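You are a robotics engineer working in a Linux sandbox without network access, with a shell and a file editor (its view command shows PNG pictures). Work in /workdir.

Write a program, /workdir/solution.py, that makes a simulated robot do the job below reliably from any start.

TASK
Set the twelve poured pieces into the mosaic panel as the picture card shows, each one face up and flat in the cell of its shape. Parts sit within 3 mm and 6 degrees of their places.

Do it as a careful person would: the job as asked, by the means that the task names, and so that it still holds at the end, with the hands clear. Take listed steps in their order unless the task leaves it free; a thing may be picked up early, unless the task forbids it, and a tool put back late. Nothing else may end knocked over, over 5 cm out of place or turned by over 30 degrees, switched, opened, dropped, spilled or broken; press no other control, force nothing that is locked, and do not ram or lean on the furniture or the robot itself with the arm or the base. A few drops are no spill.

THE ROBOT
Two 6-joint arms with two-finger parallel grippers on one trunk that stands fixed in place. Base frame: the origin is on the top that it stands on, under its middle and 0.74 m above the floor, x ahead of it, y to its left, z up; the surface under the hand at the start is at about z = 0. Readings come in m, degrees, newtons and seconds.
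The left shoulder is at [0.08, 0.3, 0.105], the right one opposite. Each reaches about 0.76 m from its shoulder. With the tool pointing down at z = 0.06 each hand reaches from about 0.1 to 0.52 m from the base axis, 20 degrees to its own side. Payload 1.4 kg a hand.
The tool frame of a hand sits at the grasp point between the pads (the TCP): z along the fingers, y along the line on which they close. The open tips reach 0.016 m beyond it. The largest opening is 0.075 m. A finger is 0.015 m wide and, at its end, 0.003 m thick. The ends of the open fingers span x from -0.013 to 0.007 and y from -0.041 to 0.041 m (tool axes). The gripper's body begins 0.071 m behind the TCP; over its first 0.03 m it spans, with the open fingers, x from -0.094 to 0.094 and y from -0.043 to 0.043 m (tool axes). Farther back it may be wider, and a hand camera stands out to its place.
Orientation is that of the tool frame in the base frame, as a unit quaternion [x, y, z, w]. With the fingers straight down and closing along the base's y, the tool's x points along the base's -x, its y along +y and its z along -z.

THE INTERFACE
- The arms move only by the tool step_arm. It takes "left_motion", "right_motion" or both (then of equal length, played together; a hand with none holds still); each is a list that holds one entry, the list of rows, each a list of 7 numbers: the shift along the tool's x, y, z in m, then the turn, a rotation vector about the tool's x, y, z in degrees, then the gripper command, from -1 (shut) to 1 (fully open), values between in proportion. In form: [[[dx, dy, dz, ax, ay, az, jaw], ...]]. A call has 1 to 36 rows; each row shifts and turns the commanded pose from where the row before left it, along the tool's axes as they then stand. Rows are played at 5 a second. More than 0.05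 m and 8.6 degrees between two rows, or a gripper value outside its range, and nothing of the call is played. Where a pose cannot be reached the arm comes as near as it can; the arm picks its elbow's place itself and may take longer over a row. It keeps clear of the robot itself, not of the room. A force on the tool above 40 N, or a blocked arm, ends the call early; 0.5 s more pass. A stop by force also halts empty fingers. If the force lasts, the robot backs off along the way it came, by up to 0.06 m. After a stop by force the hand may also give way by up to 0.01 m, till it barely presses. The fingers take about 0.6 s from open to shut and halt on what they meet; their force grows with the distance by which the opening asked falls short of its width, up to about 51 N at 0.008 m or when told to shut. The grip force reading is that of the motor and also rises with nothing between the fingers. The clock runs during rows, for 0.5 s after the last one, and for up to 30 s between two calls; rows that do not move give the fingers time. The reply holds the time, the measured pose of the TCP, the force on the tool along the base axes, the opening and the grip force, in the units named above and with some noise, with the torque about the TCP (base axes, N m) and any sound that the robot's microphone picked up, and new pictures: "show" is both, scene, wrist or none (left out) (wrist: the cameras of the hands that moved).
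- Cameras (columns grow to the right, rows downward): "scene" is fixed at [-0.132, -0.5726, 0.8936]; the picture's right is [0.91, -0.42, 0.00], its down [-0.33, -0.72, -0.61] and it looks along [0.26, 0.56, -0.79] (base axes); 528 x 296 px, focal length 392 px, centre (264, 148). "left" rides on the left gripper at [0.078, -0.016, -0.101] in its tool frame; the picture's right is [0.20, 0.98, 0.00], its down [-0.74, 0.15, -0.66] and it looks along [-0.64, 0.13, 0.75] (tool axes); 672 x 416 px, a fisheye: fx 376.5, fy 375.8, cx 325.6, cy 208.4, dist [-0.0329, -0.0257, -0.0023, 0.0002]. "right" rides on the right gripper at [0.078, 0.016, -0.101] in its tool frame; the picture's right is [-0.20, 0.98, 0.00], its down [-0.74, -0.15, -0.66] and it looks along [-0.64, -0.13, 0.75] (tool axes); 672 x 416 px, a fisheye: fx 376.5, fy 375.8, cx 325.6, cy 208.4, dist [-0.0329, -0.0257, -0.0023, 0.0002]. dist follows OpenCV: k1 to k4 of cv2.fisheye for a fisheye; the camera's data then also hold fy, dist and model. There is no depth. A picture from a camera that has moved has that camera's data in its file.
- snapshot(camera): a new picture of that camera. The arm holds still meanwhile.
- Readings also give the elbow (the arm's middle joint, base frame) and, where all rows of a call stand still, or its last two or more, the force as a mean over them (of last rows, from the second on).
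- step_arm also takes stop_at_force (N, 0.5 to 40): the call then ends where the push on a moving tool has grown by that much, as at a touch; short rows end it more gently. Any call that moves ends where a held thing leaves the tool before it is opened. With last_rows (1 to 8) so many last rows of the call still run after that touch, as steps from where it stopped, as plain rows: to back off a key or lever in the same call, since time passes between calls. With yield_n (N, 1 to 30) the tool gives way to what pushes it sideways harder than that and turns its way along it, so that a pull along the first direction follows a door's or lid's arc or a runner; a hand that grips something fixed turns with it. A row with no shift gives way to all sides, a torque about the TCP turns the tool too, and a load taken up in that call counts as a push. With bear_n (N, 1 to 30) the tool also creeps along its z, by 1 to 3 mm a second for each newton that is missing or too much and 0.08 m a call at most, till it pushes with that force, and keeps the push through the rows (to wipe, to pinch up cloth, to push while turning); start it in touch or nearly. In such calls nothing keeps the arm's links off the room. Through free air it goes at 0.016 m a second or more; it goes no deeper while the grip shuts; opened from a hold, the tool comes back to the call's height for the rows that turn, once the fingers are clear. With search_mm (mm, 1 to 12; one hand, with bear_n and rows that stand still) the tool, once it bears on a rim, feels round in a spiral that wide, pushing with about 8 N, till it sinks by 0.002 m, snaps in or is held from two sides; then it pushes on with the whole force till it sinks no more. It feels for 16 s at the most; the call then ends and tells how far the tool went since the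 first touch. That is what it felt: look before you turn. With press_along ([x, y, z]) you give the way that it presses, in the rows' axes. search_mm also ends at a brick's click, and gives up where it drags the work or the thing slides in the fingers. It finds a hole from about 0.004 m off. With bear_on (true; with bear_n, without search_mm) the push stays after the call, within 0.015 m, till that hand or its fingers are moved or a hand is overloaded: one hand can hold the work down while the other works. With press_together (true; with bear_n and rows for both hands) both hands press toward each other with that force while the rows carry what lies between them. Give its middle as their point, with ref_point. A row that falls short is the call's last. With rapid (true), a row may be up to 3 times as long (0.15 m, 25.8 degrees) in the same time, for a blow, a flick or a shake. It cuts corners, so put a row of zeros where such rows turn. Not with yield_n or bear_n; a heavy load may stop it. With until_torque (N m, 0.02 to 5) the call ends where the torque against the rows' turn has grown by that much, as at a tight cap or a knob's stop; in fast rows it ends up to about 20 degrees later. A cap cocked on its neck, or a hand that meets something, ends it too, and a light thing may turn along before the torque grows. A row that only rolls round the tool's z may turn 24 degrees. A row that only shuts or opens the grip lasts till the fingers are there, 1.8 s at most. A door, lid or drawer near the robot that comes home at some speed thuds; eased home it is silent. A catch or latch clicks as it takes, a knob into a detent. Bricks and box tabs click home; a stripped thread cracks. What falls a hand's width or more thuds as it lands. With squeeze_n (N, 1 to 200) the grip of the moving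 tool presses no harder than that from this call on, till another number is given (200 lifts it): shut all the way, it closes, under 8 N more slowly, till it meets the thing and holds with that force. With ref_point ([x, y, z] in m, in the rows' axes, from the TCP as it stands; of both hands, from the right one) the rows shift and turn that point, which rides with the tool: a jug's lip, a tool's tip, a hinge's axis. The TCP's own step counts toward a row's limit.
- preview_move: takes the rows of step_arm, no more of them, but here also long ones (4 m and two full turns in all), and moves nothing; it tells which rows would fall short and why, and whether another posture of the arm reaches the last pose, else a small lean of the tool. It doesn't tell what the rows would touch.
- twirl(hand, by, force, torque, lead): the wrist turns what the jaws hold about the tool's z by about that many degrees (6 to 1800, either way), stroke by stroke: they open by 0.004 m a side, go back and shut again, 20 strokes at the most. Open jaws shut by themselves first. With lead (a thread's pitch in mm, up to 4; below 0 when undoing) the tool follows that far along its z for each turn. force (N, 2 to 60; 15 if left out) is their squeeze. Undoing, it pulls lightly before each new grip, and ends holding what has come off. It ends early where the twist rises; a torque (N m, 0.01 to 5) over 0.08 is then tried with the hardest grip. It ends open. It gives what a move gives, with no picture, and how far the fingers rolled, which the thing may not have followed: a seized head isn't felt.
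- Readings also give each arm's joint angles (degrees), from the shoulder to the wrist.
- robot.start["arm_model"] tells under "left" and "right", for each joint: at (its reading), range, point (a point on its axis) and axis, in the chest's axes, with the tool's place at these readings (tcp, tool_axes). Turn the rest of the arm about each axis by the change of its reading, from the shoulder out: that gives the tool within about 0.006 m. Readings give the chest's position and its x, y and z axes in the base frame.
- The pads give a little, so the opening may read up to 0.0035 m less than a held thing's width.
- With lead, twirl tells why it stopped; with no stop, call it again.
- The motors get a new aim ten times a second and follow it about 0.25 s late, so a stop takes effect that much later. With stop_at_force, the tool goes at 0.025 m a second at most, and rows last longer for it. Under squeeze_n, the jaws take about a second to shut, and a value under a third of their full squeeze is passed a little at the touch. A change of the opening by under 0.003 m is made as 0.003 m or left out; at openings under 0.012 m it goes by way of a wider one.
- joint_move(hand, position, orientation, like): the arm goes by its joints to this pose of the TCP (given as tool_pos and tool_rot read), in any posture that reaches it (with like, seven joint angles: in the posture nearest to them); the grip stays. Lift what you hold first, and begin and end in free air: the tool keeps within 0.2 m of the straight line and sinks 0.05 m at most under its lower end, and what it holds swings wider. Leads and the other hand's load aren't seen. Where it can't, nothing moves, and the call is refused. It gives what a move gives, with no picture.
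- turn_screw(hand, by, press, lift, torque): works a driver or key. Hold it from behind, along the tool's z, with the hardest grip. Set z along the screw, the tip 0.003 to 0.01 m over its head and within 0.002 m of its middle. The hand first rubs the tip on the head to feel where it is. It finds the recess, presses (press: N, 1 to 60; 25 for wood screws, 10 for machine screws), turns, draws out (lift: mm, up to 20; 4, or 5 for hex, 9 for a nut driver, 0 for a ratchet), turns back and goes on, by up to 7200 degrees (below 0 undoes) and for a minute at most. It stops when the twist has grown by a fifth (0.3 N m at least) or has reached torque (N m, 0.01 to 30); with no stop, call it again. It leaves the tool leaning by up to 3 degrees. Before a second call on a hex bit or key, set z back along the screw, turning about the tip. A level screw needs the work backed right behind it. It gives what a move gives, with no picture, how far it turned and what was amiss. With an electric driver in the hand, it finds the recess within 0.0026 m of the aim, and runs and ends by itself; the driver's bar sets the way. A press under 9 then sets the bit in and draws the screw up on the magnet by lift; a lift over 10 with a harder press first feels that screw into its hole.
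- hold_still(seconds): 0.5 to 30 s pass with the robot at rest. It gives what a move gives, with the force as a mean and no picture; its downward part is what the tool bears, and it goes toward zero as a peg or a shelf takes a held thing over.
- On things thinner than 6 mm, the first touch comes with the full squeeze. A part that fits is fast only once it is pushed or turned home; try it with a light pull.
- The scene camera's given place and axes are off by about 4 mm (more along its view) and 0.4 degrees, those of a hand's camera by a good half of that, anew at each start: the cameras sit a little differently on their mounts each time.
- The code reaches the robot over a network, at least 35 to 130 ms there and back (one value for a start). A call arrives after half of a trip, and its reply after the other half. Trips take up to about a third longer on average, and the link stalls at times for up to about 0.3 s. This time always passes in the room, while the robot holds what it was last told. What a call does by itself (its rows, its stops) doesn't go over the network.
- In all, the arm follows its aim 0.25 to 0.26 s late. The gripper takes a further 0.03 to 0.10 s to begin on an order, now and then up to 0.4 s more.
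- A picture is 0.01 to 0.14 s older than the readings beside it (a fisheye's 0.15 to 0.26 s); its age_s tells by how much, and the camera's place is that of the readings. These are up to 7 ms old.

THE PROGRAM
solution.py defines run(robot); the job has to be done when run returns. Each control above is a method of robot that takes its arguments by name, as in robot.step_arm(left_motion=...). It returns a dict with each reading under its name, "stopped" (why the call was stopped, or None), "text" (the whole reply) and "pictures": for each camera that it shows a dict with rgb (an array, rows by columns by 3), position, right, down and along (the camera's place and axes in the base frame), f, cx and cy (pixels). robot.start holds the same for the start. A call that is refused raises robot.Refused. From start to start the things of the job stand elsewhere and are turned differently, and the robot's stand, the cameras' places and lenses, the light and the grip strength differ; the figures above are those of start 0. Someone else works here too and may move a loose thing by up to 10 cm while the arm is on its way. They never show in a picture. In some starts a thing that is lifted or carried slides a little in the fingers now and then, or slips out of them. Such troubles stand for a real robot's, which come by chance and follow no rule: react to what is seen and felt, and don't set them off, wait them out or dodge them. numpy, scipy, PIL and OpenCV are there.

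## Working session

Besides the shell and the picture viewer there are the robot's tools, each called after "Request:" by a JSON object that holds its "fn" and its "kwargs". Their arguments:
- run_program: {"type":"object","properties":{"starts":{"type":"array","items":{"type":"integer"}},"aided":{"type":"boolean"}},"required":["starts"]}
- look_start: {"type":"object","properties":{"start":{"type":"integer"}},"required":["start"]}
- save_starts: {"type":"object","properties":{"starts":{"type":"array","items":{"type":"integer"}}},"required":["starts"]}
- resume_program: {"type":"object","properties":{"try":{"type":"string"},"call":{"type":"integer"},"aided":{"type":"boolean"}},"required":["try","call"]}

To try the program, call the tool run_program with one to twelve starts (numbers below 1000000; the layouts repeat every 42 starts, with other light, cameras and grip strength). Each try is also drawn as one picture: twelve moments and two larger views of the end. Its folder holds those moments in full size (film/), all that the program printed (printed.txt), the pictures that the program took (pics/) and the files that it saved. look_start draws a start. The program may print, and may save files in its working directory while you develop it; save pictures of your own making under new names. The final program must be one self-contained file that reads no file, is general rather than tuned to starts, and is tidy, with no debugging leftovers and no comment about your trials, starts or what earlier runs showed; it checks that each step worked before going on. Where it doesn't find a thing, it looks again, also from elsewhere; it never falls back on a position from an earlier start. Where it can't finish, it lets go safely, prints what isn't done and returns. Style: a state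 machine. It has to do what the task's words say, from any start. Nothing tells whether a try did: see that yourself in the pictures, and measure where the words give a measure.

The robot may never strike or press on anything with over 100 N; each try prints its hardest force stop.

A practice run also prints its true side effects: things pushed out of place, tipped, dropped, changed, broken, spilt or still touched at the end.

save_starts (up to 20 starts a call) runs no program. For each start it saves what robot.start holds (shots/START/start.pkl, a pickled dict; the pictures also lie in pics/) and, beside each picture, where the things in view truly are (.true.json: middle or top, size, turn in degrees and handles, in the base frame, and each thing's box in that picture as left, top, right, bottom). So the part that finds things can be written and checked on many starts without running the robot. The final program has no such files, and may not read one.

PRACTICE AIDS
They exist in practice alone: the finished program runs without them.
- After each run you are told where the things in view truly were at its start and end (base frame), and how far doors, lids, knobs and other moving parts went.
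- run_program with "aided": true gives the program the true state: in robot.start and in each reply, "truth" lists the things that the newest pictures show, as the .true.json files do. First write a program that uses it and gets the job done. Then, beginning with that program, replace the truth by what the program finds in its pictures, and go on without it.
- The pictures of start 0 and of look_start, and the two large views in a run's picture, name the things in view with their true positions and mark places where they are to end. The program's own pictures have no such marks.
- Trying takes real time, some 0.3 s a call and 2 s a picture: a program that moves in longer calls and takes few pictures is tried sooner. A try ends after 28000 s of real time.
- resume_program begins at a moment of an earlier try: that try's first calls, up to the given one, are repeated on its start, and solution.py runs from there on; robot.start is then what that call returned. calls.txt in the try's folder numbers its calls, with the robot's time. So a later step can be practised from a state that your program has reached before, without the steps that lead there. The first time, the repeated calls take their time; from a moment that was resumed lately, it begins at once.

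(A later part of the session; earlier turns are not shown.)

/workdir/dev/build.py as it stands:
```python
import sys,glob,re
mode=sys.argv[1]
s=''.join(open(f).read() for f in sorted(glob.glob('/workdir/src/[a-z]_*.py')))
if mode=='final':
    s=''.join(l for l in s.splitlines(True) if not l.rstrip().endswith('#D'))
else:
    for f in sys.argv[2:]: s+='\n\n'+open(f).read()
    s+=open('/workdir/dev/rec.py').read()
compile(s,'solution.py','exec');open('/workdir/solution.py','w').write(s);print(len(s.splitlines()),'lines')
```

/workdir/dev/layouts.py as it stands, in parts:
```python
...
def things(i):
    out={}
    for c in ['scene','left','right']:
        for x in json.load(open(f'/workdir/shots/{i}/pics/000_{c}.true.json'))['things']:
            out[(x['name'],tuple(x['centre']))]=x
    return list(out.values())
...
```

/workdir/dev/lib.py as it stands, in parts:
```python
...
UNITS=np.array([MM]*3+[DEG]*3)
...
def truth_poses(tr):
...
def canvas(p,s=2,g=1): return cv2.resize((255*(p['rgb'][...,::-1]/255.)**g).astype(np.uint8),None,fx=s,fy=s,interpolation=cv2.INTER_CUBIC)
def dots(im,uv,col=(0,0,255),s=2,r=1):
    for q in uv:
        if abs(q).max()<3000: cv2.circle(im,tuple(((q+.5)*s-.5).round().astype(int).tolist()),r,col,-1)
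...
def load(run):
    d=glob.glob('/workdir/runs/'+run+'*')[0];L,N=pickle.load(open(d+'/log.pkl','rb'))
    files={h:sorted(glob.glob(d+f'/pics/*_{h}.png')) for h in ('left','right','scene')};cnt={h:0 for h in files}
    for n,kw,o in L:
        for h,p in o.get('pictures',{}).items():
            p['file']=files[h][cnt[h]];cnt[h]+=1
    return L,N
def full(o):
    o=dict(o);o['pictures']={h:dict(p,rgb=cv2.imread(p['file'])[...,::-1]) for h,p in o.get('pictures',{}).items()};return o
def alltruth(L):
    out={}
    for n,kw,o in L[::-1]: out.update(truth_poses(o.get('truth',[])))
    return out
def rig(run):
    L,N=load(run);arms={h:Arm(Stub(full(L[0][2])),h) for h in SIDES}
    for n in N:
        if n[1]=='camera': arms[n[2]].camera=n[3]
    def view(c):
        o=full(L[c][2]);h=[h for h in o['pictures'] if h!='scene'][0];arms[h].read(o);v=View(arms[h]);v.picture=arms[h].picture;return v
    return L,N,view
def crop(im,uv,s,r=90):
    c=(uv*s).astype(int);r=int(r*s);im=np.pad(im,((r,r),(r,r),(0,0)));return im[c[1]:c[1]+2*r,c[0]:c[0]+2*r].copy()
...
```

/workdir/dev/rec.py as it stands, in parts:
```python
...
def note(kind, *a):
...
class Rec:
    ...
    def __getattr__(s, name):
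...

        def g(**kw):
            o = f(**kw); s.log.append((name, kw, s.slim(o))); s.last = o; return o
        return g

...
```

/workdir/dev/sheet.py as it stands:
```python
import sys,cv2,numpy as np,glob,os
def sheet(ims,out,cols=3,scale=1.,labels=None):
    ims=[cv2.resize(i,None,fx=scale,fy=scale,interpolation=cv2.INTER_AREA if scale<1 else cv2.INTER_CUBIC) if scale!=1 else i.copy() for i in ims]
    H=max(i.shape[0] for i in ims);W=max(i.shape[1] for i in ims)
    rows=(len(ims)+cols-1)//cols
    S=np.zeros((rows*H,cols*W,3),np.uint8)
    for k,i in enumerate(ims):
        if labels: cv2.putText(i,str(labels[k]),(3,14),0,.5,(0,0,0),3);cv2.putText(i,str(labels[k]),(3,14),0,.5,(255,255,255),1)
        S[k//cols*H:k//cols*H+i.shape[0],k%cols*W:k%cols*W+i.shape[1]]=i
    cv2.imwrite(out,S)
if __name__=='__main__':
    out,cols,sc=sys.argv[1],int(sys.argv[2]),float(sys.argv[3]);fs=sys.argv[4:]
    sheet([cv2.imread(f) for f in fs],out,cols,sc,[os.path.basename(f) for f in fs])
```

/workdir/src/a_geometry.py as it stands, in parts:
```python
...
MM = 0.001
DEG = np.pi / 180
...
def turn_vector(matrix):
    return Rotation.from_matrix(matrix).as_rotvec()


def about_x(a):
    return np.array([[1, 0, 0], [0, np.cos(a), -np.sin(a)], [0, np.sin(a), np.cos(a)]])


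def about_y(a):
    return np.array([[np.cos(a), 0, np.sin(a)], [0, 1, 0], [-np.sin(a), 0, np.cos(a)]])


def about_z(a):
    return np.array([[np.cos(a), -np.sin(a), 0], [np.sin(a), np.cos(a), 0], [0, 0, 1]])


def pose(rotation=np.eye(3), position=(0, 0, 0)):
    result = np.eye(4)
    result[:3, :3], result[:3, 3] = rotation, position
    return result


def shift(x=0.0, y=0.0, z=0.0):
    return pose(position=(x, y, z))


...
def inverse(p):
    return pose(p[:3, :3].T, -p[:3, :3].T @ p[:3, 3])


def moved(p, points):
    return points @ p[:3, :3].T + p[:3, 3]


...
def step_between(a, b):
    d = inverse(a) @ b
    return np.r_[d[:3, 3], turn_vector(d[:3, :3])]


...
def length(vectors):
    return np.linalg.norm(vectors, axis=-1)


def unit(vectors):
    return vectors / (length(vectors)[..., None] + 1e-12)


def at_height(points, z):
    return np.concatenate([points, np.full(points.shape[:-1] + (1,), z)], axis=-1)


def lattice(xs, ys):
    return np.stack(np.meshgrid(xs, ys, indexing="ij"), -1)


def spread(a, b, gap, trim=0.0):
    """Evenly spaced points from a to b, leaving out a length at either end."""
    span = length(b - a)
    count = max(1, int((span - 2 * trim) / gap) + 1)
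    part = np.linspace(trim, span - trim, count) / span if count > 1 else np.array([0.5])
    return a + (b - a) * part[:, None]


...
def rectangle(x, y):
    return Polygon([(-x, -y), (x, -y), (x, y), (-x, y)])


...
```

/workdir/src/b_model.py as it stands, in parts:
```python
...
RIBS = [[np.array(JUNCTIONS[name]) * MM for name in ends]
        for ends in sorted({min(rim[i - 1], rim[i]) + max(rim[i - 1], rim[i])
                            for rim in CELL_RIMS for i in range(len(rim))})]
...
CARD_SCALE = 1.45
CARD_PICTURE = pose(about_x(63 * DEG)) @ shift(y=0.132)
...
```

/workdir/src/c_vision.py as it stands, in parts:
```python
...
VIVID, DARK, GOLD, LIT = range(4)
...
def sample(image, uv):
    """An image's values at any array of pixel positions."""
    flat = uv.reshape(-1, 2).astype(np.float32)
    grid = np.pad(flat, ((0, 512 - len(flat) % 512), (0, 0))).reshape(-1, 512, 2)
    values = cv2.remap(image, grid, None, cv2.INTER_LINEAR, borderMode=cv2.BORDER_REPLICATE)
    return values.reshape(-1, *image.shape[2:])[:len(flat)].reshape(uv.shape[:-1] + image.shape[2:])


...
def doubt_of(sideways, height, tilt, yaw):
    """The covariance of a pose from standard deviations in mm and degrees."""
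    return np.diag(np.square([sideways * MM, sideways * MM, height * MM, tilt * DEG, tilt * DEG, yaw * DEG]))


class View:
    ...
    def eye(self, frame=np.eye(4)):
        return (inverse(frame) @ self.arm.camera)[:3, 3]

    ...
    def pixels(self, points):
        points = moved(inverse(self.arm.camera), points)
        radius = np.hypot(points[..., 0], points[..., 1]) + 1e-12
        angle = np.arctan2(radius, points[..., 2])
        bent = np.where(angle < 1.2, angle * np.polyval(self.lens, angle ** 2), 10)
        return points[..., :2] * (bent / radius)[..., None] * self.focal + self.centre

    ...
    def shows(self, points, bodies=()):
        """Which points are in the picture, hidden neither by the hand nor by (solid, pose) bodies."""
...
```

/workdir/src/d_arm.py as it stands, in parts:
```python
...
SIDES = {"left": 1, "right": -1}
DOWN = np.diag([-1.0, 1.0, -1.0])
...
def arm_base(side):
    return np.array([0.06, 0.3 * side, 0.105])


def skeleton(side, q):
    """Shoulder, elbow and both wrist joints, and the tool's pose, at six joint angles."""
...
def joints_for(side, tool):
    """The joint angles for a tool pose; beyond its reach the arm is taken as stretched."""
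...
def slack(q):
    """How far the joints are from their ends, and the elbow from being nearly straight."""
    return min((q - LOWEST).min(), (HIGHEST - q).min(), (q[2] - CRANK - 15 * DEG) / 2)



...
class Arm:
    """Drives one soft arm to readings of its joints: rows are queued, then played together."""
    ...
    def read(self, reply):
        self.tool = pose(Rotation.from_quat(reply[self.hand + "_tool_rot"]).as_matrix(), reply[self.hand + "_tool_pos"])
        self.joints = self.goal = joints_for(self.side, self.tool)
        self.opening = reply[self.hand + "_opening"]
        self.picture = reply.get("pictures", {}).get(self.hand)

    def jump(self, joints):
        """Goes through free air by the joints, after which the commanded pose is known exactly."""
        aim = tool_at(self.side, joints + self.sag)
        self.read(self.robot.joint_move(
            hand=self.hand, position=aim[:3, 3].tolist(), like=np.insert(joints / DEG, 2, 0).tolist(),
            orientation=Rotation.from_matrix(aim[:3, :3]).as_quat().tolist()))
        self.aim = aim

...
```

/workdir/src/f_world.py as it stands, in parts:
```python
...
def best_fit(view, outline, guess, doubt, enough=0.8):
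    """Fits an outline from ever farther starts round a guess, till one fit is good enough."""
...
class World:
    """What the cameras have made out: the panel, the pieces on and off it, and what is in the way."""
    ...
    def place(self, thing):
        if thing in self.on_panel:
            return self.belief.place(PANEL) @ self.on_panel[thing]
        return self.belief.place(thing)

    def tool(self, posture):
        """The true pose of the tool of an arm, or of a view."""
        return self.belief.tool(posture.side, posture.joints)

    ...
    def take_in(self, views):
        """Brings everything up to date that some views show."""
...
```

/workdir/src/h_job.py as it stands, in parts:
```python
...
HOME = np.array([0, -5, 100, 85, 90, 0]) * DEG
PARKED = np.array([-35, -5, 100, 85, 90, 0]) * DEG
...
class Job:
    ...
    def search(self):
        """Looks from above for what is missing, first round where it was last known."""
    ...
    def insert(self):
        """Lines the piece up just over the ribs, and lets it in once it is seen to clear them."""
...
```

View /tmp/a.png

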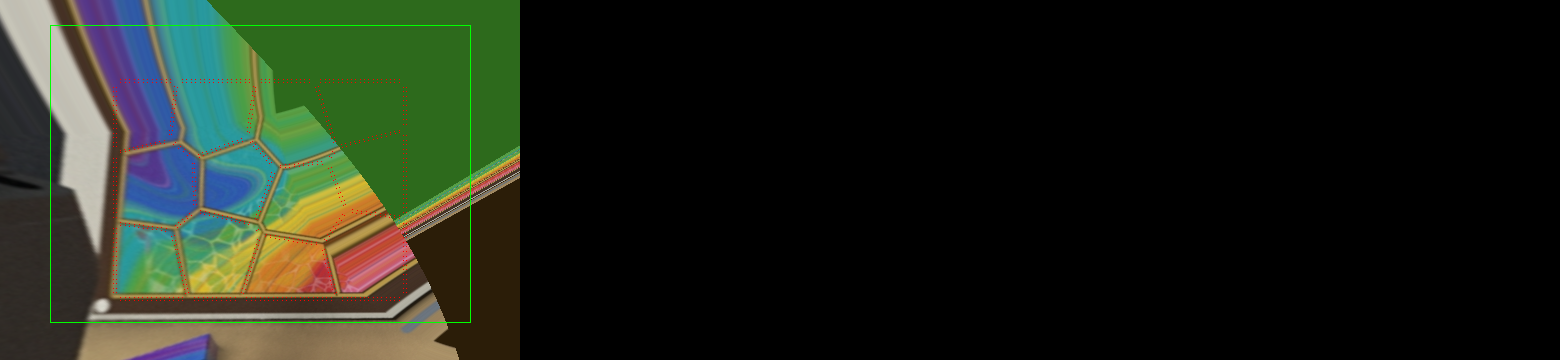

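```bash
cd /workdir/dev; cat > /tmp/t.py <<'E'
import sys;sys.path.insert(0,'/workdir/dev')
from lib import *
import layouts
for run in ['011_start0','011_start15','011_start2','011_start37','013_start1','013_start3','013_start5','013_start6','013_start8','013_start9']:
    L,N=pickle.load(open('/workdir/runs/'+run+'/log.pkl','rb'))
    ob=[n for n in N if n[1]=='obstacles'][0]
    bt={tuple(t['centre'][:2]) for n,kw,o in L[:18] for t in o.get('truth',[]) if 'bottle' in t['name']}
    print(run,[(t,(min(ob[3],key=lambda f:length(f-t))-t)*1000) for t in sorted(bt) if ob[3]])
for i in range(42):
    th=layouts.things(i);T=truth_poses(th)
    b=[np.array(t['centre'][:2]) for t in th if 'bottle' in t['name']]
    out=['%d(%.2f,%.2f) %.0f'%(k,*T[k][:2,3],1000*min(length(T[k][:2,3]-x) for x in b)) for k in range(12) if k in T and b and min(length(T[k][:2,3]-x) for x in b)<0.17]
    if out: print(i,b,out)
E
python /tmp/t.py
```

```text
011_start0 [((0.54, 0.41), array([8., 8.])), ((0.57, 0.49), array([-22., -72.]))]
011_start15 [((0.59, 0.46), array([14., -2.])), ((0.62, 0.54), array([24., -2.]))]
011_start2 [((0.64, 0.41), array([20.,  8.]))]
011_start37 []
013_start1 [((0.64, 0.31), array([20.,  4.])), ((0.67, 0.39), array([22., 12.]))]
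013_start3 [((0.64, 0.41), array([20., -8.]))]
013_start5 [((0.64, 0.41), array([28.,  8.]))]
013_start6 [((0.64, 0.41), array([12.,  0.]))]
013_start8 [((0.64, 0.31), array([ 4., 20.])), ((0.67, 0.39), array([-2., 28.]))]
013_start9 [((0.64, 0.31), array([ 4., 20.])), ((0.67, 0.39), array([ 6., 28.]))]
0 [array([0.54, 0.41])] ['6(0.39,0.41) 148']
1 [array([0.64, 0.31]), array([0.67, 0.39])] ['1(0.58,0.20) 125']
3 [array([0.64, 0.41])] ['3(0.51,0.39) 130', '10(0.54,0.30) 146']
4 [array([0.59, 0.46])] ['1(0.52,0.37) 109']
5 [array([0.64, 0.41])] ['7(0.59,0.28) 140']
8 [array([0.64, 0.31]), array([0.67, 0.39])] ['1(0.59,0.22) 100']
10 [array([0.59, 0.46])] ['1(0.45,0.44) 140']
12 [array([0.64, 0.41])] ['5(0.55,0.38) 97']
13 [array([0.64, 0.41])] ['1(0.54,0.40) 102']
17 [array([0.64, 0.41])] ['7(0.51,0.36) 140']
22 [array([0.64, 0.41])] ['1(0.59,0.31) 116']
25 [array([0.64, 0.41])] ['1(0.52,0.32) 147']
27 [array([0.64, 0.41]), array([0.67, 0.49])] ['3(0.51,0.33) 148']
32 [array([0.64, 0.36])] ['1(0.56,0.27) 125']
35 [array([0.64, 0.41])] ['3(0.57,0.30) 128']
36 [array([0.64, 0.41])] ['1(0.50,0.36) 151']
38 [array([0.64, 0.41]), array([0.67, 0.49])] ['1(0.54,0.33) 129']
39 [array([0.64, 0.21]), array([0.67, 0.29])] ['1(0.59,0.13) 91']
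```

```bash
cd /workdir/dev; cat >> lib.py <<'E'
def survey_views(run):
    L,N,view=rig(run);end=[n[0] for n in N if n[1]=='obstacles'][0]
    return L,N,[view(c) for c in range(3,end+1) if L[c][2].get('pictures') and min(L[c][2][h+'_opening'] for h in L[c][2]['pictures'])<0.01]
E
cat > /tmp/t.py <<'E'
import sys;sys.path.insert(0,'/workdir/dev')
from lib import *
ims=[]
LINES=np.array([(at_height(p,0),at_height(s*unit(b-a),0)) for a,b in RIBS for s in (1,-1) for p in spread(a,b,3*MM,4*MM)+s*unit(b-a)[::-1]*(1,-1)*1.2*MM])
for run in ['013_start1','013_start3','013_start5','013_start6','013_start8','013_start9']:
    L,N,views=survey_views(run);T=alltruth(L);c=T['card']@shift(y=-0.0965);res=[]
    w=World();w.take_in(views);cw=w.place(12)@inverse(T[12])@c
    for v in views:
        g=inverse(w.tool(v))@cw@CARD_PICTURE
        def outline(f):
            e=LINES*np.array([CARD_SCALE,1])[:,None];sh=v.shows(moved(f,e[:,0]));return e[sh],np.full(sh.sum(),GOLD)
        k=len(outline(g)[0])
        if k>200:
            f=best_fit(v,outline,g,doubt_of(8,8,2,2));res.append((k,v,f));print(run,k,'%.2f'%f.support,step_between(g,f.pose)/UNITS)
    for k,v,f in sorted(res,key=lambda r:-r[0])[:1]:
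        P=lattice(np.arange(-.26,.26,.001),np.arange(.19,-.17,-.001)).transpose(1,0,2)
        im=sample(np.ascontiguousarray(v.picture['rgb'][...,::-1]),v.pixels(moved(f.pose,at_height(P,0))))
        for p in LINES[:,0]*CARD_SCALE: cv2.circle(im,(int((p[0]+.26)*1000),int((.19-p[1])*1000)),0,(0,0,255))
        cv2.rectangle(im,(50,int(190-165)),(470,190+132),(0,255,0));cv2.rectangle(im,(260-162,190-126),(260+162,190+126),(255,255,0));ims.append(im)
sheet(ims,'/tmp/a.png',3)
E
python /tmp/t.py
```

```text
013_start1 593 0.83 [ 4.77 14.08  9.43 -1.45  0.93  0.07]
013_start1 246 0.93 [ 1.29 12.65 -0.75 -2.29 -0.92  0.35]
013_start1 556 0.84 [-9.67 12.32  5.79 -2.43 -0.52 -0.02]
013_start3 438 0.79 [10.85 13.21  7.34 -1.42  0.53  0.26]
013_start3 606 0.93 [-3.48 10.41  0.24 -1.57 -0.57  0.2 ]
013_start5 531 0.93 [ 5.59 11.61  4.54 -0.17  0.83 -0.64]
013_start5 597 0.93 [-5.27 11.64  3.73 -0.73 -1.02  0.12]
013_start5 206 0.98 [-5.4  11.32  2.42 -0.09 -0.19  0.54]
013_start6 358 0.86 [ 4.86 11.33  5.32  0.1   1.97 -0.51]
013_start6 605 0.90 [-6.91 10.57  3.36 -2.92  0.49 -0.24]
013_start8 712 0.80 [ 8.53 21.8  15.79 -0.07  0.4  -0.6 ]
013_start8 213 0.68 [-4.18 11.11  9.05 -1.28 -0.23 -1.27]
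013_start8 325 0.91 [ 3.89 19.06  5.91 -2.36  0.17 -0.81]
013_start8 440 0.87 [-4.66 10.84  4.9  -2.63 -0.69 -0.35]
013_start9 637 0.72 [ 6.05 10.77  3.25 -2.63  0.84  0.01]
013_start9 210 0.90 [ 3.87 14.9   2.48 -2.77  0.55 -0.4 ]
013_start9 479 0.74 [-8.19 11.68  5.26 -2.4  -0.34  0.16]
```

View /tmp/a.png

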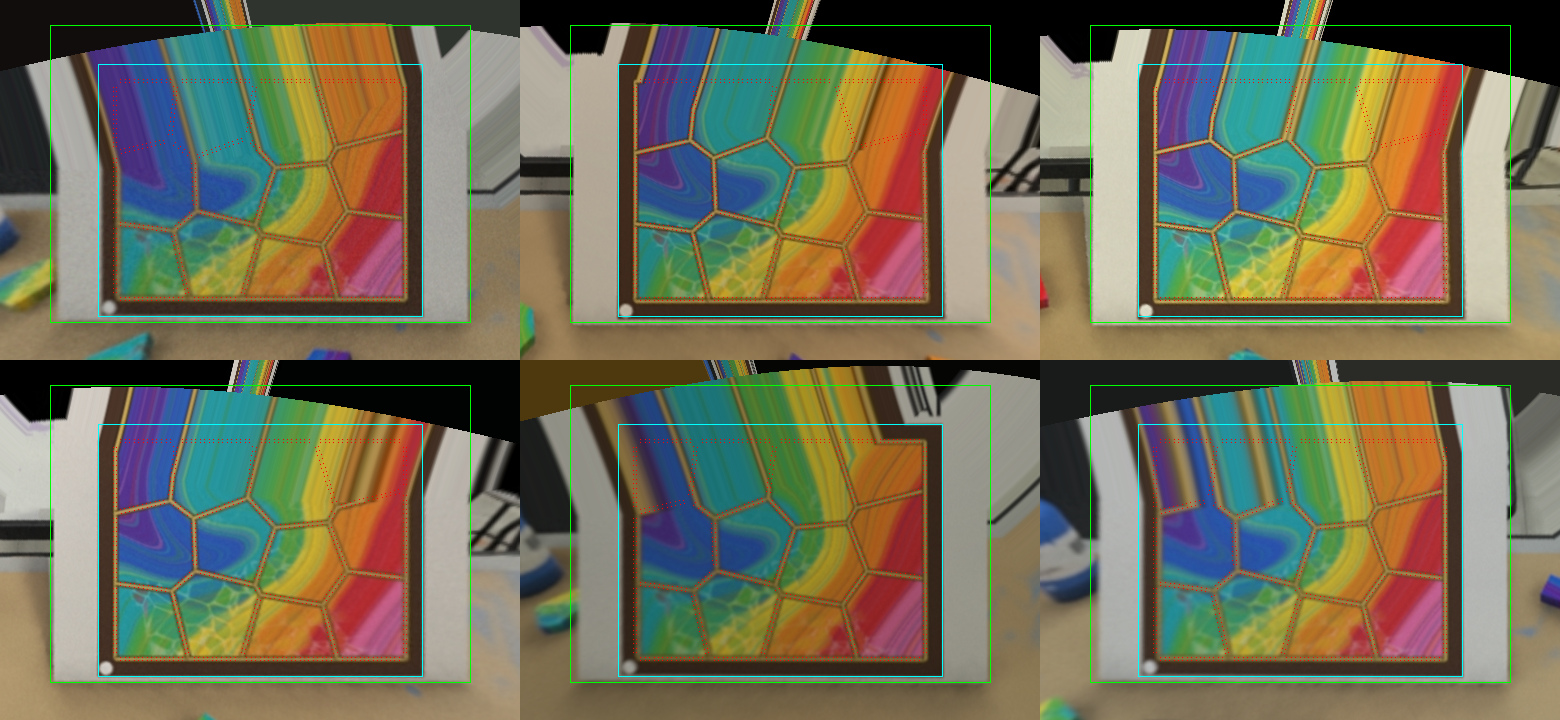

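```bash
cd /workdir/dev; cat > /tmp/t.py <<'E'
import sys;sys.path.insert(0,'/workdir/dev')
from lib import *
LINES=np.array([(at_height(p,0),at_height(s*unit(b-a),0)) for a,b in RIBS for s in (1,-1) for p in spread(a,b,3*MM,4*MM)+s*unit(b-a)[::-1]*(1,-1)*1.2*MM])
A=[];B=[];R=[]
for run in ['013_start1','013_start3','013_start5','013_start6','013_start8','013_start9']:
    L,N,view=rig(run);T=alltruth(L);c=T['card']@shift(y=-0.0965)
    print([t for n,kw,o in L for t in o.get('truth',[]) if 'card' in t['name']][0])
    seen=set()
    for n in N:
        if n[1]=='fit' and n[4]==12 and n[6]>0.8 and n[7]>350 and n[2]<135 and n[2]//4 not in seen:
            call=n[2] if n[2]>19 else None
            if call is None: continue
            v=view(call);to_tool=n[5]@inverse(T[12]);g=to_tool@c@CARD_PICTURE
            def outline(f):
                e=LINES*np.array([CARD_SCALE,1])[:,None];sh=v.shows(moved(f,e[:,0]));return e[sh],np.full(sh.sum(),GOLD)
            k=len(outline(g)[0])
            if k>200:
                f=best_fit(v,outline,g,doubt_of(5,5,2,2));seen.add(n[2]//4)
                if f.support>0.75:
                    A.append(v.eye(f.pose));B.append(v.eye(to_tool@c));R.append(turn_vector((inverse(to_tool@c)@f.pose)[:3,:3])/DEG);print(run,call,k,'%.2f'%f.support,step_between(g,f.pose)/UNITS)
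A,B=np.array(A),np.array(B);lean=np.median(R,0);print(lean)
Ar=A@about_x(lean[0]*DEG).T;s=((Ar-Ar.mean(0))*(B-B.mean(0))).sum()/((Ar-Ar.mean(0))**2).sum();t=B.mean(0)-s*Ar.mean(0);print(s*1.45,t*1000,(B-s*Ar-t).std(0)*1000)
E
python /tmp/t.py
```

```text
{'name': 'picture card', 'centre': [0.637, -0.078, 0.133], 'size': [0.42, 0.193, 0.265], 'yaw': -90.0, 'tilt': 0, 'foot_top_z': [0.0, 0.265]}
013_start1 23 233 0.96 [-0.5   7.21 -6.78 -0.12 -1.23 -0.15]
013_start1 24 215 0.98 [-0.82  8.1  -6.28 -0.01 -1.52  0.05]
013_start1 29 219 1.00 [-0.39  7.72 -6.74 -0.46 -1.46 -0.2 ]
013_start1 96 213 0.99 [ 0.89  5.1   1.57 -2.46 -0.73  0.09]
013_start1 125 304 0.99 [-3.2   4.16 -0.58 -2.54  0.22 -0.24]
013_start1 128 279 0.99 [-3.26  4.57 -0.35 -2.39  0.27 -0.24]
{'name': 'picture card', 'centre': [0.644, 0.03, 0.133], 'size': [0.42, 0.193, 0.265], 'yaw': -90.0, 'tilt': 0, 'foot_top_z': [0.0, 0.265]}
013_start3 56 221 0.96 [-1.03  5.22 -0.62 -1.81  1.07  0.1 ]
013_start3 62 350 0.93 [-2.44  7.   -3.42 -3.12  0.09 -0.02]
013_start3 76 210 1.00 [ 1.72  3.28  2.53 -1.76  0.08 -0.23]
{'name': 'picture card', 'centre': [0.638, -0.004, 0.133], 'size': [0.42, 0.193, 0.265], 'yaw': -91.0, 'tilt': 0, 'foot_top_z': [0.0, 0.265]}
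013_start5 35 254 0.99 [ 2.88  4.03  3.54 -0.52  2.68  0.13]
013_start5 36 223 1.00 [ 2.84  3.72  3.31 -0.34  2.74  0.28]
013_start5 41 240 0.90 [ 0.48  6.8  -0.38 -1.02  0.67 -0.62]
013_start5 102 238 1.00 [ 1.19  4.29 -0.29 -2.65 -0.61 -0.12]
013_start5 108 210 0.99 [ 0.68  3.42 -1.41 -1.74 -0.75 -0.16]
013_start5 113 230 1.00 [ 1.37  5.25  0.7  -2.54 -0.37 -0.61]
013_start5 132 247 1.00 [ 0.03  3.89  1.43 -2.67 -0.45 -0.61]
{'name': 'picture card', 'centre': [0.642, 0.032, 0.133], 'size': [0.42, 0.193, 0.265], 'yaw': -90.0, 'tilt': 0, 'foot_top_z': [0.0, 0.265]}
013_start6 64 265 0.93 [-0.95  4.98  2.32 -0.02  0.95  0.07]
013_start6 72 247 1.00 [-0.56  4.33  1.35 -2.65  0.62  0.01]
013_start6 78 229 1.00 [-0.84  4.16  0.78 -2.75  0.45 -0.01]
013_start6 80 353 0.99 [-3.26  6.72 -2.67 -3.09  0.29 -0.09]
013_start6 107 299 0.97 [-0.29  3.84  1.87 -2.7   0.95 -0.03]
013_start6 108 263 1.00 [ 0.39  3.68  2.55 -2.48  0.35 -0.12]
013_start6 117 217 1.00 [ 0.33  4.04  1.95 -2.6   0.55 -0.32]
013_start6 133 228 0.99 [-4.68  4.37 -0.84 -2.3   1.19  0.06]
{'name': 'picture card', 'centre': [0.599, -0.081, 0.133], 'size': [0.42, 0.193, 0.265], 'yaw': -92.0, 'tilt': 0, 'foot_top_z': [0.0, 0.265]}
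013_start8 23 227 0.99 [-2.49  4.87 -0.08 -1.92  0.89 -0.36]
013_start8 24 201 0.96 [-2.68  4.55 -0.44 -1.55  1.27 -0.31]
013_start8 29 206 0.98 [-2.56  4.88 -0.09 -1.68  1.04 -0.31]
013_start8 125 221 1.00 [ 2.13  4.19  0.57 -2.88 -0.69 -0.02]
{'name': 'picture card', 'centre': [0.61, -0.056, 0.133], 'size': [0.42, 0.193, 0.265], 'yaw': -90.0, 'tilt': 0, 'foot_top_z': [0.0, 0.265]}
013_start9 101 203 0.76 [-1.53  4.7  -2.62 -0.56 -0.92  0.12]
013_start9 105 217 0.93 [-0.26  4.73  3.59 -0.06  0.75 -0.19]
013_start9 114 270 0.91 [-2.66  4.25 -2.25 -2.32 -1.48  0.31]
013_start9 116 213 0.84 [-5.32  4.63  0.95 -0.4  -2.29  0.56]
[60.89  0.35 -0.02]
1.4634829287208584 [  0.94  64.61 119.37] [6.64 4.29 6.08]
```

```bash
cd /workdir/dev; cat > /tmp/t.py <<'E'
import sys;sys.path.insert(0,'/workdir/dev')
from lib import *
ims=[]
for run in ['013_start1','013_start3','013_start5','013_start8']:
    L,N,views=survey_views(run);T=alltruth(L);w=World();w.take_in(views);G=w.place(12)@inverse(T[12])
    bt=sorted({tuple(t['centre'][:2]) for n,kw,o in L for t in o.get('truth',[]) if 'bottle' in t['name']})
    for v in views:
        to_tool=inverse(w.tool(v))@G
        if v.side>0 and v.shows(moved(to_tool,np.array([[*bt[0],0.05]])))[0]:
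            im=canvas(v.picture,3,.8)
            for b in bt:
                for z in (0,.04,.08,.12): 
                    ring=np.array([(b[0]+.027*np.cos(a),b[1]+.027*np.sin(a),z) for a in np.arange(0,6.3,.2)]);dots(im,v.pixels(moved(to_tool,ring)),(0,0,255),3,1)
                dots(im,v.pixels(moved(to_tool,np.array([[*b,.186]]))),(0,255,0),3,3)
            ims.append(crop(im,v.pixels(moved(to_tool,np.array([*bt[0],0.05]))),3,70))
sheet(ims[:8],'/tmp/a.png',4,.9)
E
python /tmp/t.py
```

```text
(no output)
```

View /tmp/a.png

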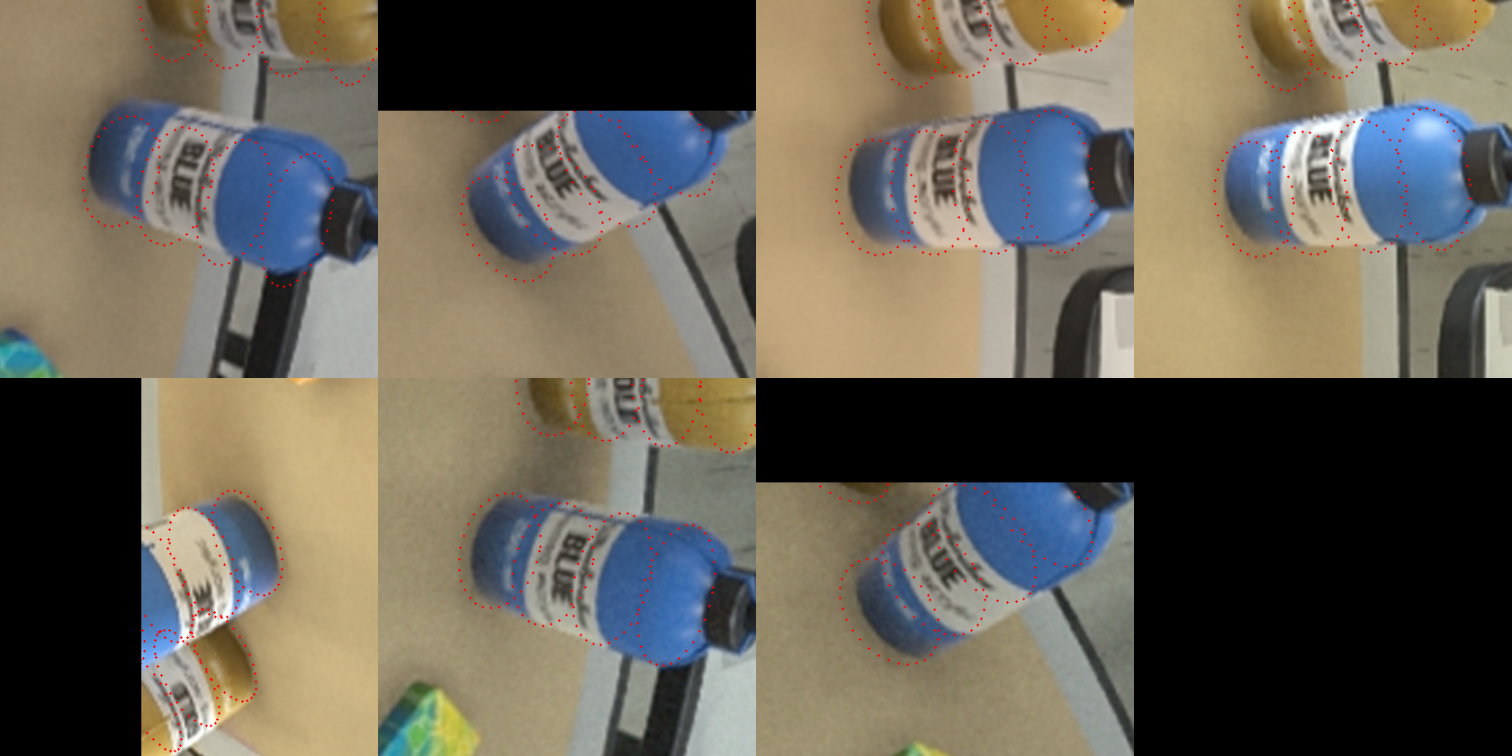

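```bash
cd /workdir; cat > dev/e7.py <<'E'
def run(robot):
    import random
    rng = np.random.default_rng(int(robot.start["left_tool_pos"][2] * 1e4))
    arms = {side: Arm(robot, hand) for hand, side in SIDES.items()}
    for arm in arms.values(): arm.jump(PARKED)
    arm = arms[int(rng.choice([1, 1, -1]))]; arm.jump(HOME)
    radii = np.arange(0.21, 0.069, -0.004)
    for k in range(220):
        bearing = -arm.side * rng.uniform(-50, 110) * DEG
        R = about_z(bearing) @ about_z(rng.uniform(-115, 115) * DEG) @ DOWN @ about_y(rng.uniform(-25, 35) * DEG)
        z = rng.choice([0.024, 0.075]); arm.gap = rng.choice([0, 0.075, 0.075])
        if k == 0 or arm.gap != last:
            pass
        last = arm.gap
        aims = [arm.aim] + [pose(R, (*(arm_base(arm.side)[:2] + r * about_z(bearing)[:2, 0]), z)) for r in radii]
        if slack(joints_for(arm.side, aims[1])) < 0: continue
        try:
            reply = robot.preview_move(**{arm.hand + "_motion": [list(map(arm.row, aims, aims[1:]))]})
        except robot.Refused as e:
            print(e); continue
        note("probe", arm.side, aims[1:], arm.gap, reply["text"])
E
python - <<'E'
p='/workdir/dev/rec.py';s=open(p).read()
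s=s.replace("""        def g(**kw):
            o""","""        def g(**kw):
            if len(s.log) > 480: raise RuntimeError('call cap')
            o""")
open(p,'w').write(s)
E
python dev/build.py dev dev/e7.py
```

```text
1822 lines
```

Request:
{"fn": "run_program", "kwargs": {"starts": [3,12], "aided": true}}

```text
start 3: the program ran to its end; ended at 29 s after 220 calls; force stops 0; side effects: none; picture: runs/014_start3/film.png
truly, at the start (base frame, m): mosaic panel middle [0.33, 0.024, 0.011], turned -92.0 degrees; poured mosaic piece middle [0.475, 0.134, 0.008], turned 150.0 degrees; poured mosaic piece middle [0.323, 0.196, 0.008], turned -91.0 degrees; poured mosaic piece middle [0.27, -0.271, 0.008], turned 40.0 degrees; poured mosaic piece middle [0.512, 0.395, 0.008], turned -71.0 degrees; poured mosaic piece middle [0.419, -0.209, 0.008], turned 137.0 degrees; poured mosaic piece middle [0.384, 0.324, 0.008], turned -59.0 degrees; poured mosaic piece middle [0.153, 0.282, 0.008], turned -69.0 degrees; poured mosaic piece middle [0.139, 0.049, 0.008], turned 104.0 degrees; poured mosaic piece middle [0.487, 0.043, 0.008], turned -137.0 degrees; poured mosaic piece middle [0.111, -0.069, 0.008], turned -163.0 degrees; poured mosaic piece middle [0.541, 0.304, 0.008], turned 55.0 degrees; poured mosaic piece middle [0.489, -0.092, 0.008], turned 145.0 degrees; grooved mold wall middle [0.38, -0.42, 0.02], turned -180.0 degrees; grooved mold wall middle [0.38, -0.495, 0.02], turned -180.0 degrees; paint bottle middle [0.64, 0.41, 0.093], turned -100.0 degrees
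truly, at the end (base frame, m): mosaic panel middle [0.33, 0.024, 0.011], turned -92.0 degrees; poured mosaic piece middle [0.475, 0.134, 0.008], turned 150.0 degrees; poured mosaic piece middle [0.323, 0.196, 0.008], turned -91.0 degrees; poured mosaic piece middle [0.27, -0.271, 0.008], turned 40.0 degrees; poured mosaic piece middle [0.512, 0.395, 0.008], turned -71.0 degrees; poured mosaic piece middle [0.419, -0.209, 0.008], turned 137.0 degrees; poured mosaic piece middle [0.384, 0.324, 0.008], turned -59.0 degrees; poured mosaic piece middle [0.153, 0.282, 0.008], turned -69.0 degrees; poured mosaic piece middle [0.139, 0.049, 0.008], turned 104.0 degrees; poured mosaic piece middle [0.487, 0.043, 0.008], turned -137.0 degrees; poured mosaic piece middle [0.111, -0.069, 0.008], turned -163.0 degrees; poured mosaic piece middle [0.541, 0.304, 0.008], turned 55.0 degrees; poured mosaic piece middle [0.489, -0.092, 0.008], turned 145.0 degrees; grooved mold wall middle [0.38, -0.42, 0.02], turned -180.0 degrees; grooved mold wall middle [0.38, -0.495, 0.02], turned -180.0 degrees; mold base plate middle [0.34, -0.72, 0.038], turned -90.0 degrees
{} cpu 2 MB 107
[]

start 12: the program ran to its end; ended at 18 s after 216 calls; force stops 0; side effects: none; picture: runs/014_start12/film.png
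truly, at the start (base frame, m): mosaic panel middle [0.35, 0.04, 0.011], turned -90.0 degrees; poured mosaic piece middle [0.197, -0.058, 0.008], turned -7.0 degrees; poured mosaic piece middle [0.468, 0.218, 0.008], turned -93.0 degrees; poured mosaic piece middle [0.364, -0.157, 0.008], turned 37.0 degrees; poured mosaic piece middle [0.385, 0.237, 0.008], turned 98.0 degrees; poured mosaic piece middle [0.22, -0.168, 0.008], turned -40.0 degrees; poured mosaic piece middle [0.55, 0.375, 0.008], turned -21.0 degrees; poured mosaic piece middle [0.448, 0.322, 0.008], turned 29.0 degrees; poured mosaic piece middle [0.14, 0.138, 0.008], turned -88.0 degrees; poured mosaic piece middle [0.329, -0.263, 0.008], turned 5.0 degrees; poured mosaic piece middle [0.252, -0.317, 0.008], turned -8.0 degrees; poured mosaic piece middle [0.155, 0.308, 0.008], turned 71.0 degrees; poured mosaic piece middle [0.475, 0.027, 0.008], turned 88.0 degrees; grooved mold wall middle [0.38, -0.42, 0.02], turned -180.0 degrees; grooved mold wall middle [0.38, -0.495, 0.02], turned -180.0 degrees; paint bottle middle [0.64, 0.41, 0.093], turned -100.0 degrees
truly, at the end (base frame, m): mosaic panel middle [0.35, 0.04, 0.011], turned -90.0 degrees; poured mosaic piece middle [0.197, -0.058, 0.008], turned -7.0 degrees; poured mosaic piece middle [0.468, 0.218, 0.008], turned -93.0 degrees; poured mosaic piece middle [0.364, -0.157, 0.008], turned 37.0 degrees; poured mosaic piece middle [0.385, 0.237, 0.008], turned 98.0 degrees; poured mosaic piece middle [0.22, -0.168, 0.008], turned -40.0 degrees; poured mosaic piece middle [0.55, 0.375, 0.008], turned -21.0 degrees; poured mosaic piece middle [0.448, 0.322, 0.008], turned 29.0 degrees; poured mosaic piece middle [0.14, 0.138, 0.008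], turned -88.0 degrees; poured mosaic piece middle [0.329, -0.263, 0.008], turned 5.0 degrees; poured mosaic piece middle [0.252, -0.317, 0.008], turned -8.0 degrees; poured mosaic piece middle [0.155, 0.308, 0.008], turned 71.0 degrees; poured mosaic piece middle [0.475, 0.027, 0.008], turned 88.0 degrees; grooved mold wall middle [0.38, -0.42, 0.02], turned -180.0 degrees; grooved mold wall middle [0.38, -0.495, 0.02], turned -180.0 degrees; mold base plate middle [0.34, -0.72, 0.038], turned -90.0 degrees
{} cpu 2 MB 107
[]
```

```bash
cd /workdir/dev; cat > selfc.py <<'E'
from lib import *
import re
from scipy.optimize import least_squares
D=[]
for run in ('014_start3','014_start12'):
    L,N=pickle.load(open('/workdir/runs/'+run+'/log.pkl','rb'))
    for n in N:
        if n[1]!='probe': continue
        side,aims,gap,text=n[2:];m=re.search(r'\(row (\d+): ([^;]*)',text)
        k=int(m.group(1))-1 if m else None;why=m.group(2) if m else 'ok'
        D.append((side,aims,gap,k,why))
print(collections.Counter((d[0],d[4][:30]) for d in D))
B=[]
for side,aims,gap,k,why in D:
    if 'body' in why and k>0:
        t=aims[k].copy();t[:3,3]=(aims[k][:3,3]+aims[k-1][:3,3])/2;q=joints_for(side,t);r=length(t[:2,3]-arm_base(side)[:2])
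        B.append((side,t,q,r,gap))
pickle.dump((D,B),open('/tmp/selfc.pkl','wb'))
im=np.full((520,1500,3),255,np.uint8)
for side,t,q,r,gap in B:
    lean=np.arctan2(-t[2,0],-t[2,2])/DEG
    col=(int(np.clip(-lean*10,0,255)),0,int(np.clip(lean*7,0,255)))
    cv2.circle(im,(int(370+q[5]/DEG*3),int(500-(r-0.06)*3000)),4,col,-1 if t[2,3]>0.05 else 1)
    cv2.circle(im,(int(1100-q[0]/DEG*3),int(500-(r-0.06)*3000)),4,col,-1 if t[2,3]>0.05 else 1)
for r in (.08,.1,.12,.14,.16,.18,.2): cv2.line(im,(0,int(500-(r-.06)*3000)),(1500,int(500-(r-.06)*3000)),(200,200,200));cv2.putText(im,str(r),(0,int(500-(r-.06)*3000)),0,.4,(0,0,0))
cv2.imwrite('/tmp/a.png',im)
E
python selfc.py
```

```text
Counter({(1, "the arm would meet the robot's"): 421, (1, 'joint 6 at its end (1 is at th'): 4, (1, 'ok'): 3, (1, 'joint 4 at its end (1 is at th'): 1, (1, 'joint 4, 6 at its end (1 is at'): 1})
```

View /tmp/a.png

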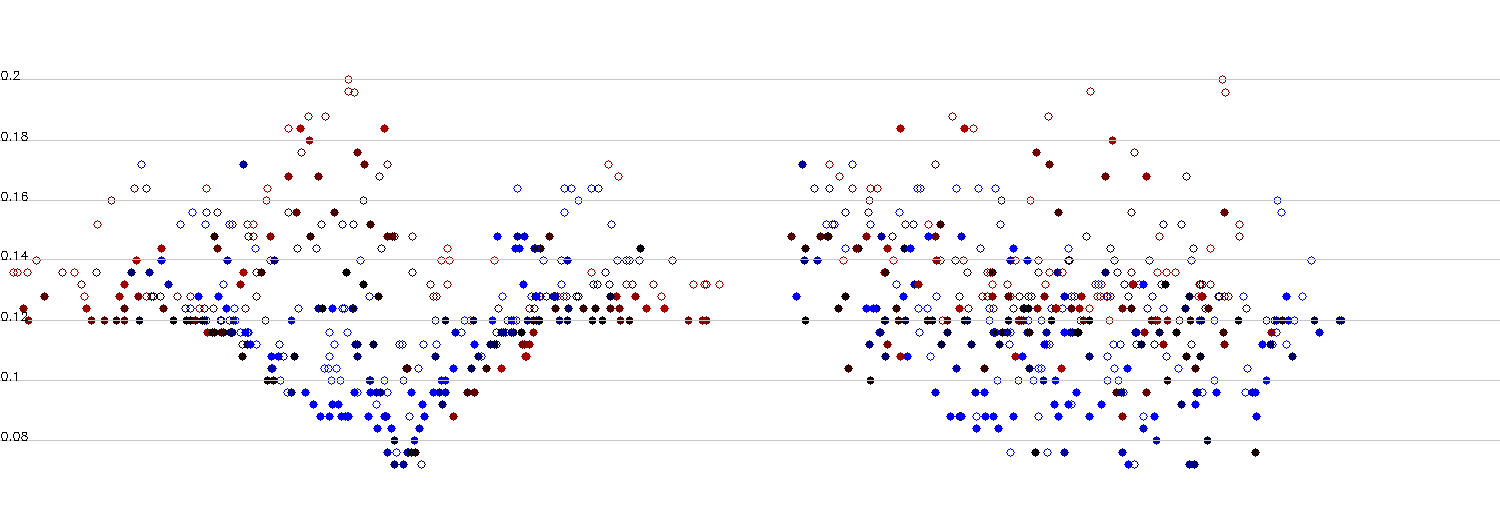

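```bash
cd /workdir/dev; cat > selfc2.py <<'E'
from lib import *
from scipy.optimize import least_squares
D,B=pickle.load(open('/tmp/selfc.pkl','rb'))
T=np.array([b[1] for b in B]);Q=np.array([b[2] for b in B]);SK=np.array([skeleton(1,q)[0] for q in Q]);base=arm_base(1);gap=np.array([b[4] for b in B])
def seg(p,a,b):
    d=b-a;t=np.clip(((p-a)*d).sum(-1)/(d*d).sum(-1),0,1);return length(p-a-t[...,None]*d)
def dist(x,K):
    S=x[:4*K].reshape(K,4);r1,h,w,rp,zp,xp=x[4*K:]
    P=np.einsum('nij,kj->nki',T[:,:3,:3],S[:,:3])+T[:,None,:3,3]
    d=[seg(P,np.r_[base[:2],0],np.r_[base[:2],h])-0.045,seg(P,SK[:,None,0],SK[:,None,1])-r1,seg(P,np.r_[base[0]+xp,base[1]-w,zp],np.r_[base[0]+xp,base[1]+w,zp])-rp]
    return np.stack(d,-1)-S[None,:,3:]
rng=np.random.default_rng(0);best=None;K=int(sys.argv[1])
for it in range(12):
    S=np.array([(.078,-.016,-.101,.03),(0,.04,-.06,.03),(0,-.04,-.06,.03),(-.044,0,-.2,.05),(0,0,0,.02),(.03,0,-.1,.03),(-.044,0,-.12,.04)])[:K]+rng.normal(0,.008,(K,4))
    x0=np.r_[S.ravel(),.045,.1,.08,.03,0,0]
    r=least_squares(lambda x:np.r_[dist(x,K).reshape(len(T),-1).min(1)*1000,(x-x0)*40],x0,loss='soft_l1',f_scale=2,x_scale=.01,max_nfev=60)
    if best is None or r.cost<best.cost: best=r
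x=best.x;d=dist(x,K).reshape(len(T),-1);print((x[:4*K].reshape(K,4)*1000).round(0),(x[4*K:]*1000).round(0));e=d.min(1)*1000;print(e.std(),np.percentile(e,[1,5,50,95,99]),collections.Counter(divmod(int(k),3) for k in d.argmin(1)))
for i in np.argsort(-abs(e))[:8]: print(Q[i]/DEG,T[i,2,3],B[i][3].round(3),gap[i],e[i].round(1),divmod(int(d[i].argmin()),3))
E
python selfc2.py 5; python selfc2.py 7
```

```text
[[  83.  -19. -144.   29.]
 [ -20.   36.  -73.   38.]
 [ -19.  -19.  -61.   53.]
 [ -44.    5. -210.   53.]
 [  -2.   44.  -30.   20.]] [ 39. 130.  67.  36.  64.  -3.]
4.6502930719665585 [-10.29  -5.98  -0.05   7.09  14.82] Counter({(0, 1): 100, (2, 1): 73, (1, 1): 49, (4, 1): 47, (2, 2): 42, (4, 2): 39, (0, 0): 17, (1, 2): 8, (1, 0): 3})
[ 99.26  -5.11 125.26  70.95 100.22 -42.14] 0.075 0.172 0.0 35.7 (2, 2)
[-59.09 -15.03 150.13  53.45  66.13  69.62] 0.024 0.16 0.075 20.1 (1, 1)
[-60.65 -12.54 150.39  53.93  63.71  64.79] 0.024 0.156 0.075 17.5 (1, 1)
[ 98.54 -11.07 129.37  72.2   96.58 -31.71] 0.075 0.14 0.0 16.5 (2, 2)
[101.1  -23.12 142.03  73.7  110.17 -57.03] 0.075 0.128 0.075 -15.6 (2, 2)
[ 77.7    3.37 123.87  79.64  96.38 -12.36] 0.075 0.124 0.0 14.3 (0, 1)
[ 71.77 -20.99 133.96  71.13  88.07  25.1 ] 0.075 0.12 0.0 13.5 (4, 2)
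[ 90.81 -25.48 134.79  66.83  85.1  -51.68] 0.075 0.148 0.075 12.9 (2, 2)
[[  86.  -19. -147.   28.]
 [  -2.   56.  -63.   19.]
 [  -0.  -48.  -60.   24.]
 [ -48.   11. -199.   68.]
 [ -27.    4.  -18.   53.]
 [  59.  -16. -112.   27.]
 [ -49.   -1.  -80.   73.]] [ 38. 100.  72.  44.  32.  -4.]
4.5686877755487085 [-13.09  -7.64   0.04   7.19  13.62] Counter({(0, 1): 88, (4, 2): 72, (1, 1): 60, (2, 1): 60, (6, 1): 33, (5, 1): 22, (4, 1): 18, (6, 2): 13, (2, 2): 10, (1, 2): 2})
[ 99.26  -5.11 125.26  70.95 100.22 -42.14] 0.075 0.172 0.0 34.5 (4, 2)
[ 71.41 -28.66 136.38  66.18  85.52 -36.2 ] 0.075 0.136 0.075 17.8 (4, 2)
[ 90.81 -25.48 134.79  66.83  85.1  -51.68] 0.075 0.148 0.075 16.5 (4, 2)
[ 87.33 -33.43 138.81  73.49  94.32  75.33] 0.075 0.124 0.0 -16.1 (4, 2)
[ 81.17 -31.76 137.65  65.09  78.69 -50.99] 0.075 0.144 0.075 15.7 (4, 2)
[ 83.78 -37.6  140.18  71.2   95.01  38.7 ] 0.075 0.104 0.075 -14.5 (4, 2)
[ 63.14 -11.76 136.74  72.5   68.03  49.92] 0.075 0.144 0.0 -14.0 (4, 2)
[101.1  -23.12 142.03  73.7  110.17 -57.03] 0.075 0.128 0.075 -13.8 (4, 2)
```

```bash
cd /workdir/dev; cat > selfc2.py <<'E'
from lib import *
from scipy.optimize import least_squares
D,B=pickle.load(open('/tmp/selfc.pkl','rb'));B=[b for b in B if b[2][0]<62*DEG]
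T=np.array([b[1] for b in B]);Q=np.array([b[2] for b in B]);SK=np.array([skeleton(1,q)[0] for q in Q]);base=arm_base(1);gap=np.array([b[4] for b in B])
def seg(p,a,b):
    d=b-a;t=np.clip(((p-a)*d).sum(-1)/(d*d).sum(-1),0,1);return length(p-a-t[...,None]*d)
def balls(x):
    a,b,c,d=x[:16].reshape(4,4);return np.array([a,b,b*(1,-1,1,1),c,c*(1,-1,1,1),d])
def dist(x):
    S=balls(x);r1,h,r0=x[16:]
    P=np.einsum('nij,kj->nki',T[:,:3,:3],S[:,:3])+T[:,None,:3,3]
    d=[seg(P,np.r_[base[:2],0],np.r_[base[:2],h])-r0,seg(P,SK[:,None,0],SK[:,None,1])-r1]
    return np.stack(d,-1)-S[None,:,3:]
rng=np.random.default_rng(0);best=None
for it in range(16):
    S=np.array([(.084,-.016,-.145,.03),(0,.05,-.06,.03),(0,.04,-.01,.02),(.07,-.016,-.101,.03)])+rng.normal(0,.008,(4,4))
    x0=np.r_[S.ravel(),.04,.08,.05]
    r=least_squares(lambda x:np.r_[dist(x).reshape(len(T),-1).min(1)*1000,(x-x0)*40],x0,loss='soft_l1',f_scale=2,x_scale=.01,max_nfev=60)
    if best is None or r.cost<best.cost: best=r
x=best.x;d=dist(x).reshape(len(T),-1);print((balls(x)*1000).round(0),(x[16:]*1000).round(0));e=d.min(1)*1000;print(len(e),e.std(),np.percentile(e,[1,5,50,95,99]),collections.Counter(divmod(int(k),2) for k in d.argmin(1)))
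for i in np.argsort(-abs(e))[:10]: print(Q[i]/DEG,T[i,2,3],B[i][3].round(3),gap[i],e[i].round(1),divmod(int(d[i].argmin()),2))
print('gap effect',e[gap==0].mean(),e[gap>0].mean())
E
python selfc2.py
```

```text
[[  61.  -16. -112.    9.]
 [ -69.    0. -310.  160.]
 [ -69.   -0. -310.  160.]
 [  -5.   42.  -32.    6.]
 [  -5.  -42.  -32.    6.]
 [  84.  -18. -147.   12.]] [56. 79. 78.]
315 5.599909892915296 [-11.77  -5.89  -0.06  12.37  21.25] Counter({(5, 1): 92, (3, 1): 48, (3, 0): 42, (1, 1): 40, (4, 1): 33, (4, 0): 31, (2, 1): 17, (0, 1): 11, (0, 0): 1})
[ 60.74  -0.85 137.89  58.07  71.88  49.02] 0.024 0.164 0.075 32.3 (1, 1)
[ 57.23  -3.5  133.39  74.04  66.09  42.41] 0.075 0.148 0.075 27.0 (3, 0)
[ 46.1  -12.92 134.56  71.79  72.54  51.47] 0.075 0.148 0.075 26.4 (3, 0)
[-55.39 -14.29 142.27  58.42  87.41  21.9 ] 0.024 0.12 0.0 21.5 (5, 1)
[ 28.98 -10.18 136.84  72.76  66.61  48.39] 0.075 0.144 0.0 19.7 (3, 0)
[-57.47  -5.76 139.25  62.01  84.91  17.73] 0.024 0.112 0.075 19.2 (5, 1)
[ 54.47 -33.43 138.65  70.    67.23 -77.8 ] 0.075 0.14 0.075 16.9 (4, 1)
[-51.9   -1.63 130.26  80.01  82.19  13.97] 0.075 0.096 0.075 16.5 (3, 0)
[-73.24 -10.25 132.14  75.8   79.98  28.62] 0.075 0.116 0.075 15.2 (3, 1)
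[-11.49 -22.77 148.87  63.8   86.91  17.18] 0.024 0.072 0.075 -15.0 (3, 0)
gap effect 0.0693447701831109 1.0597706289341207
```

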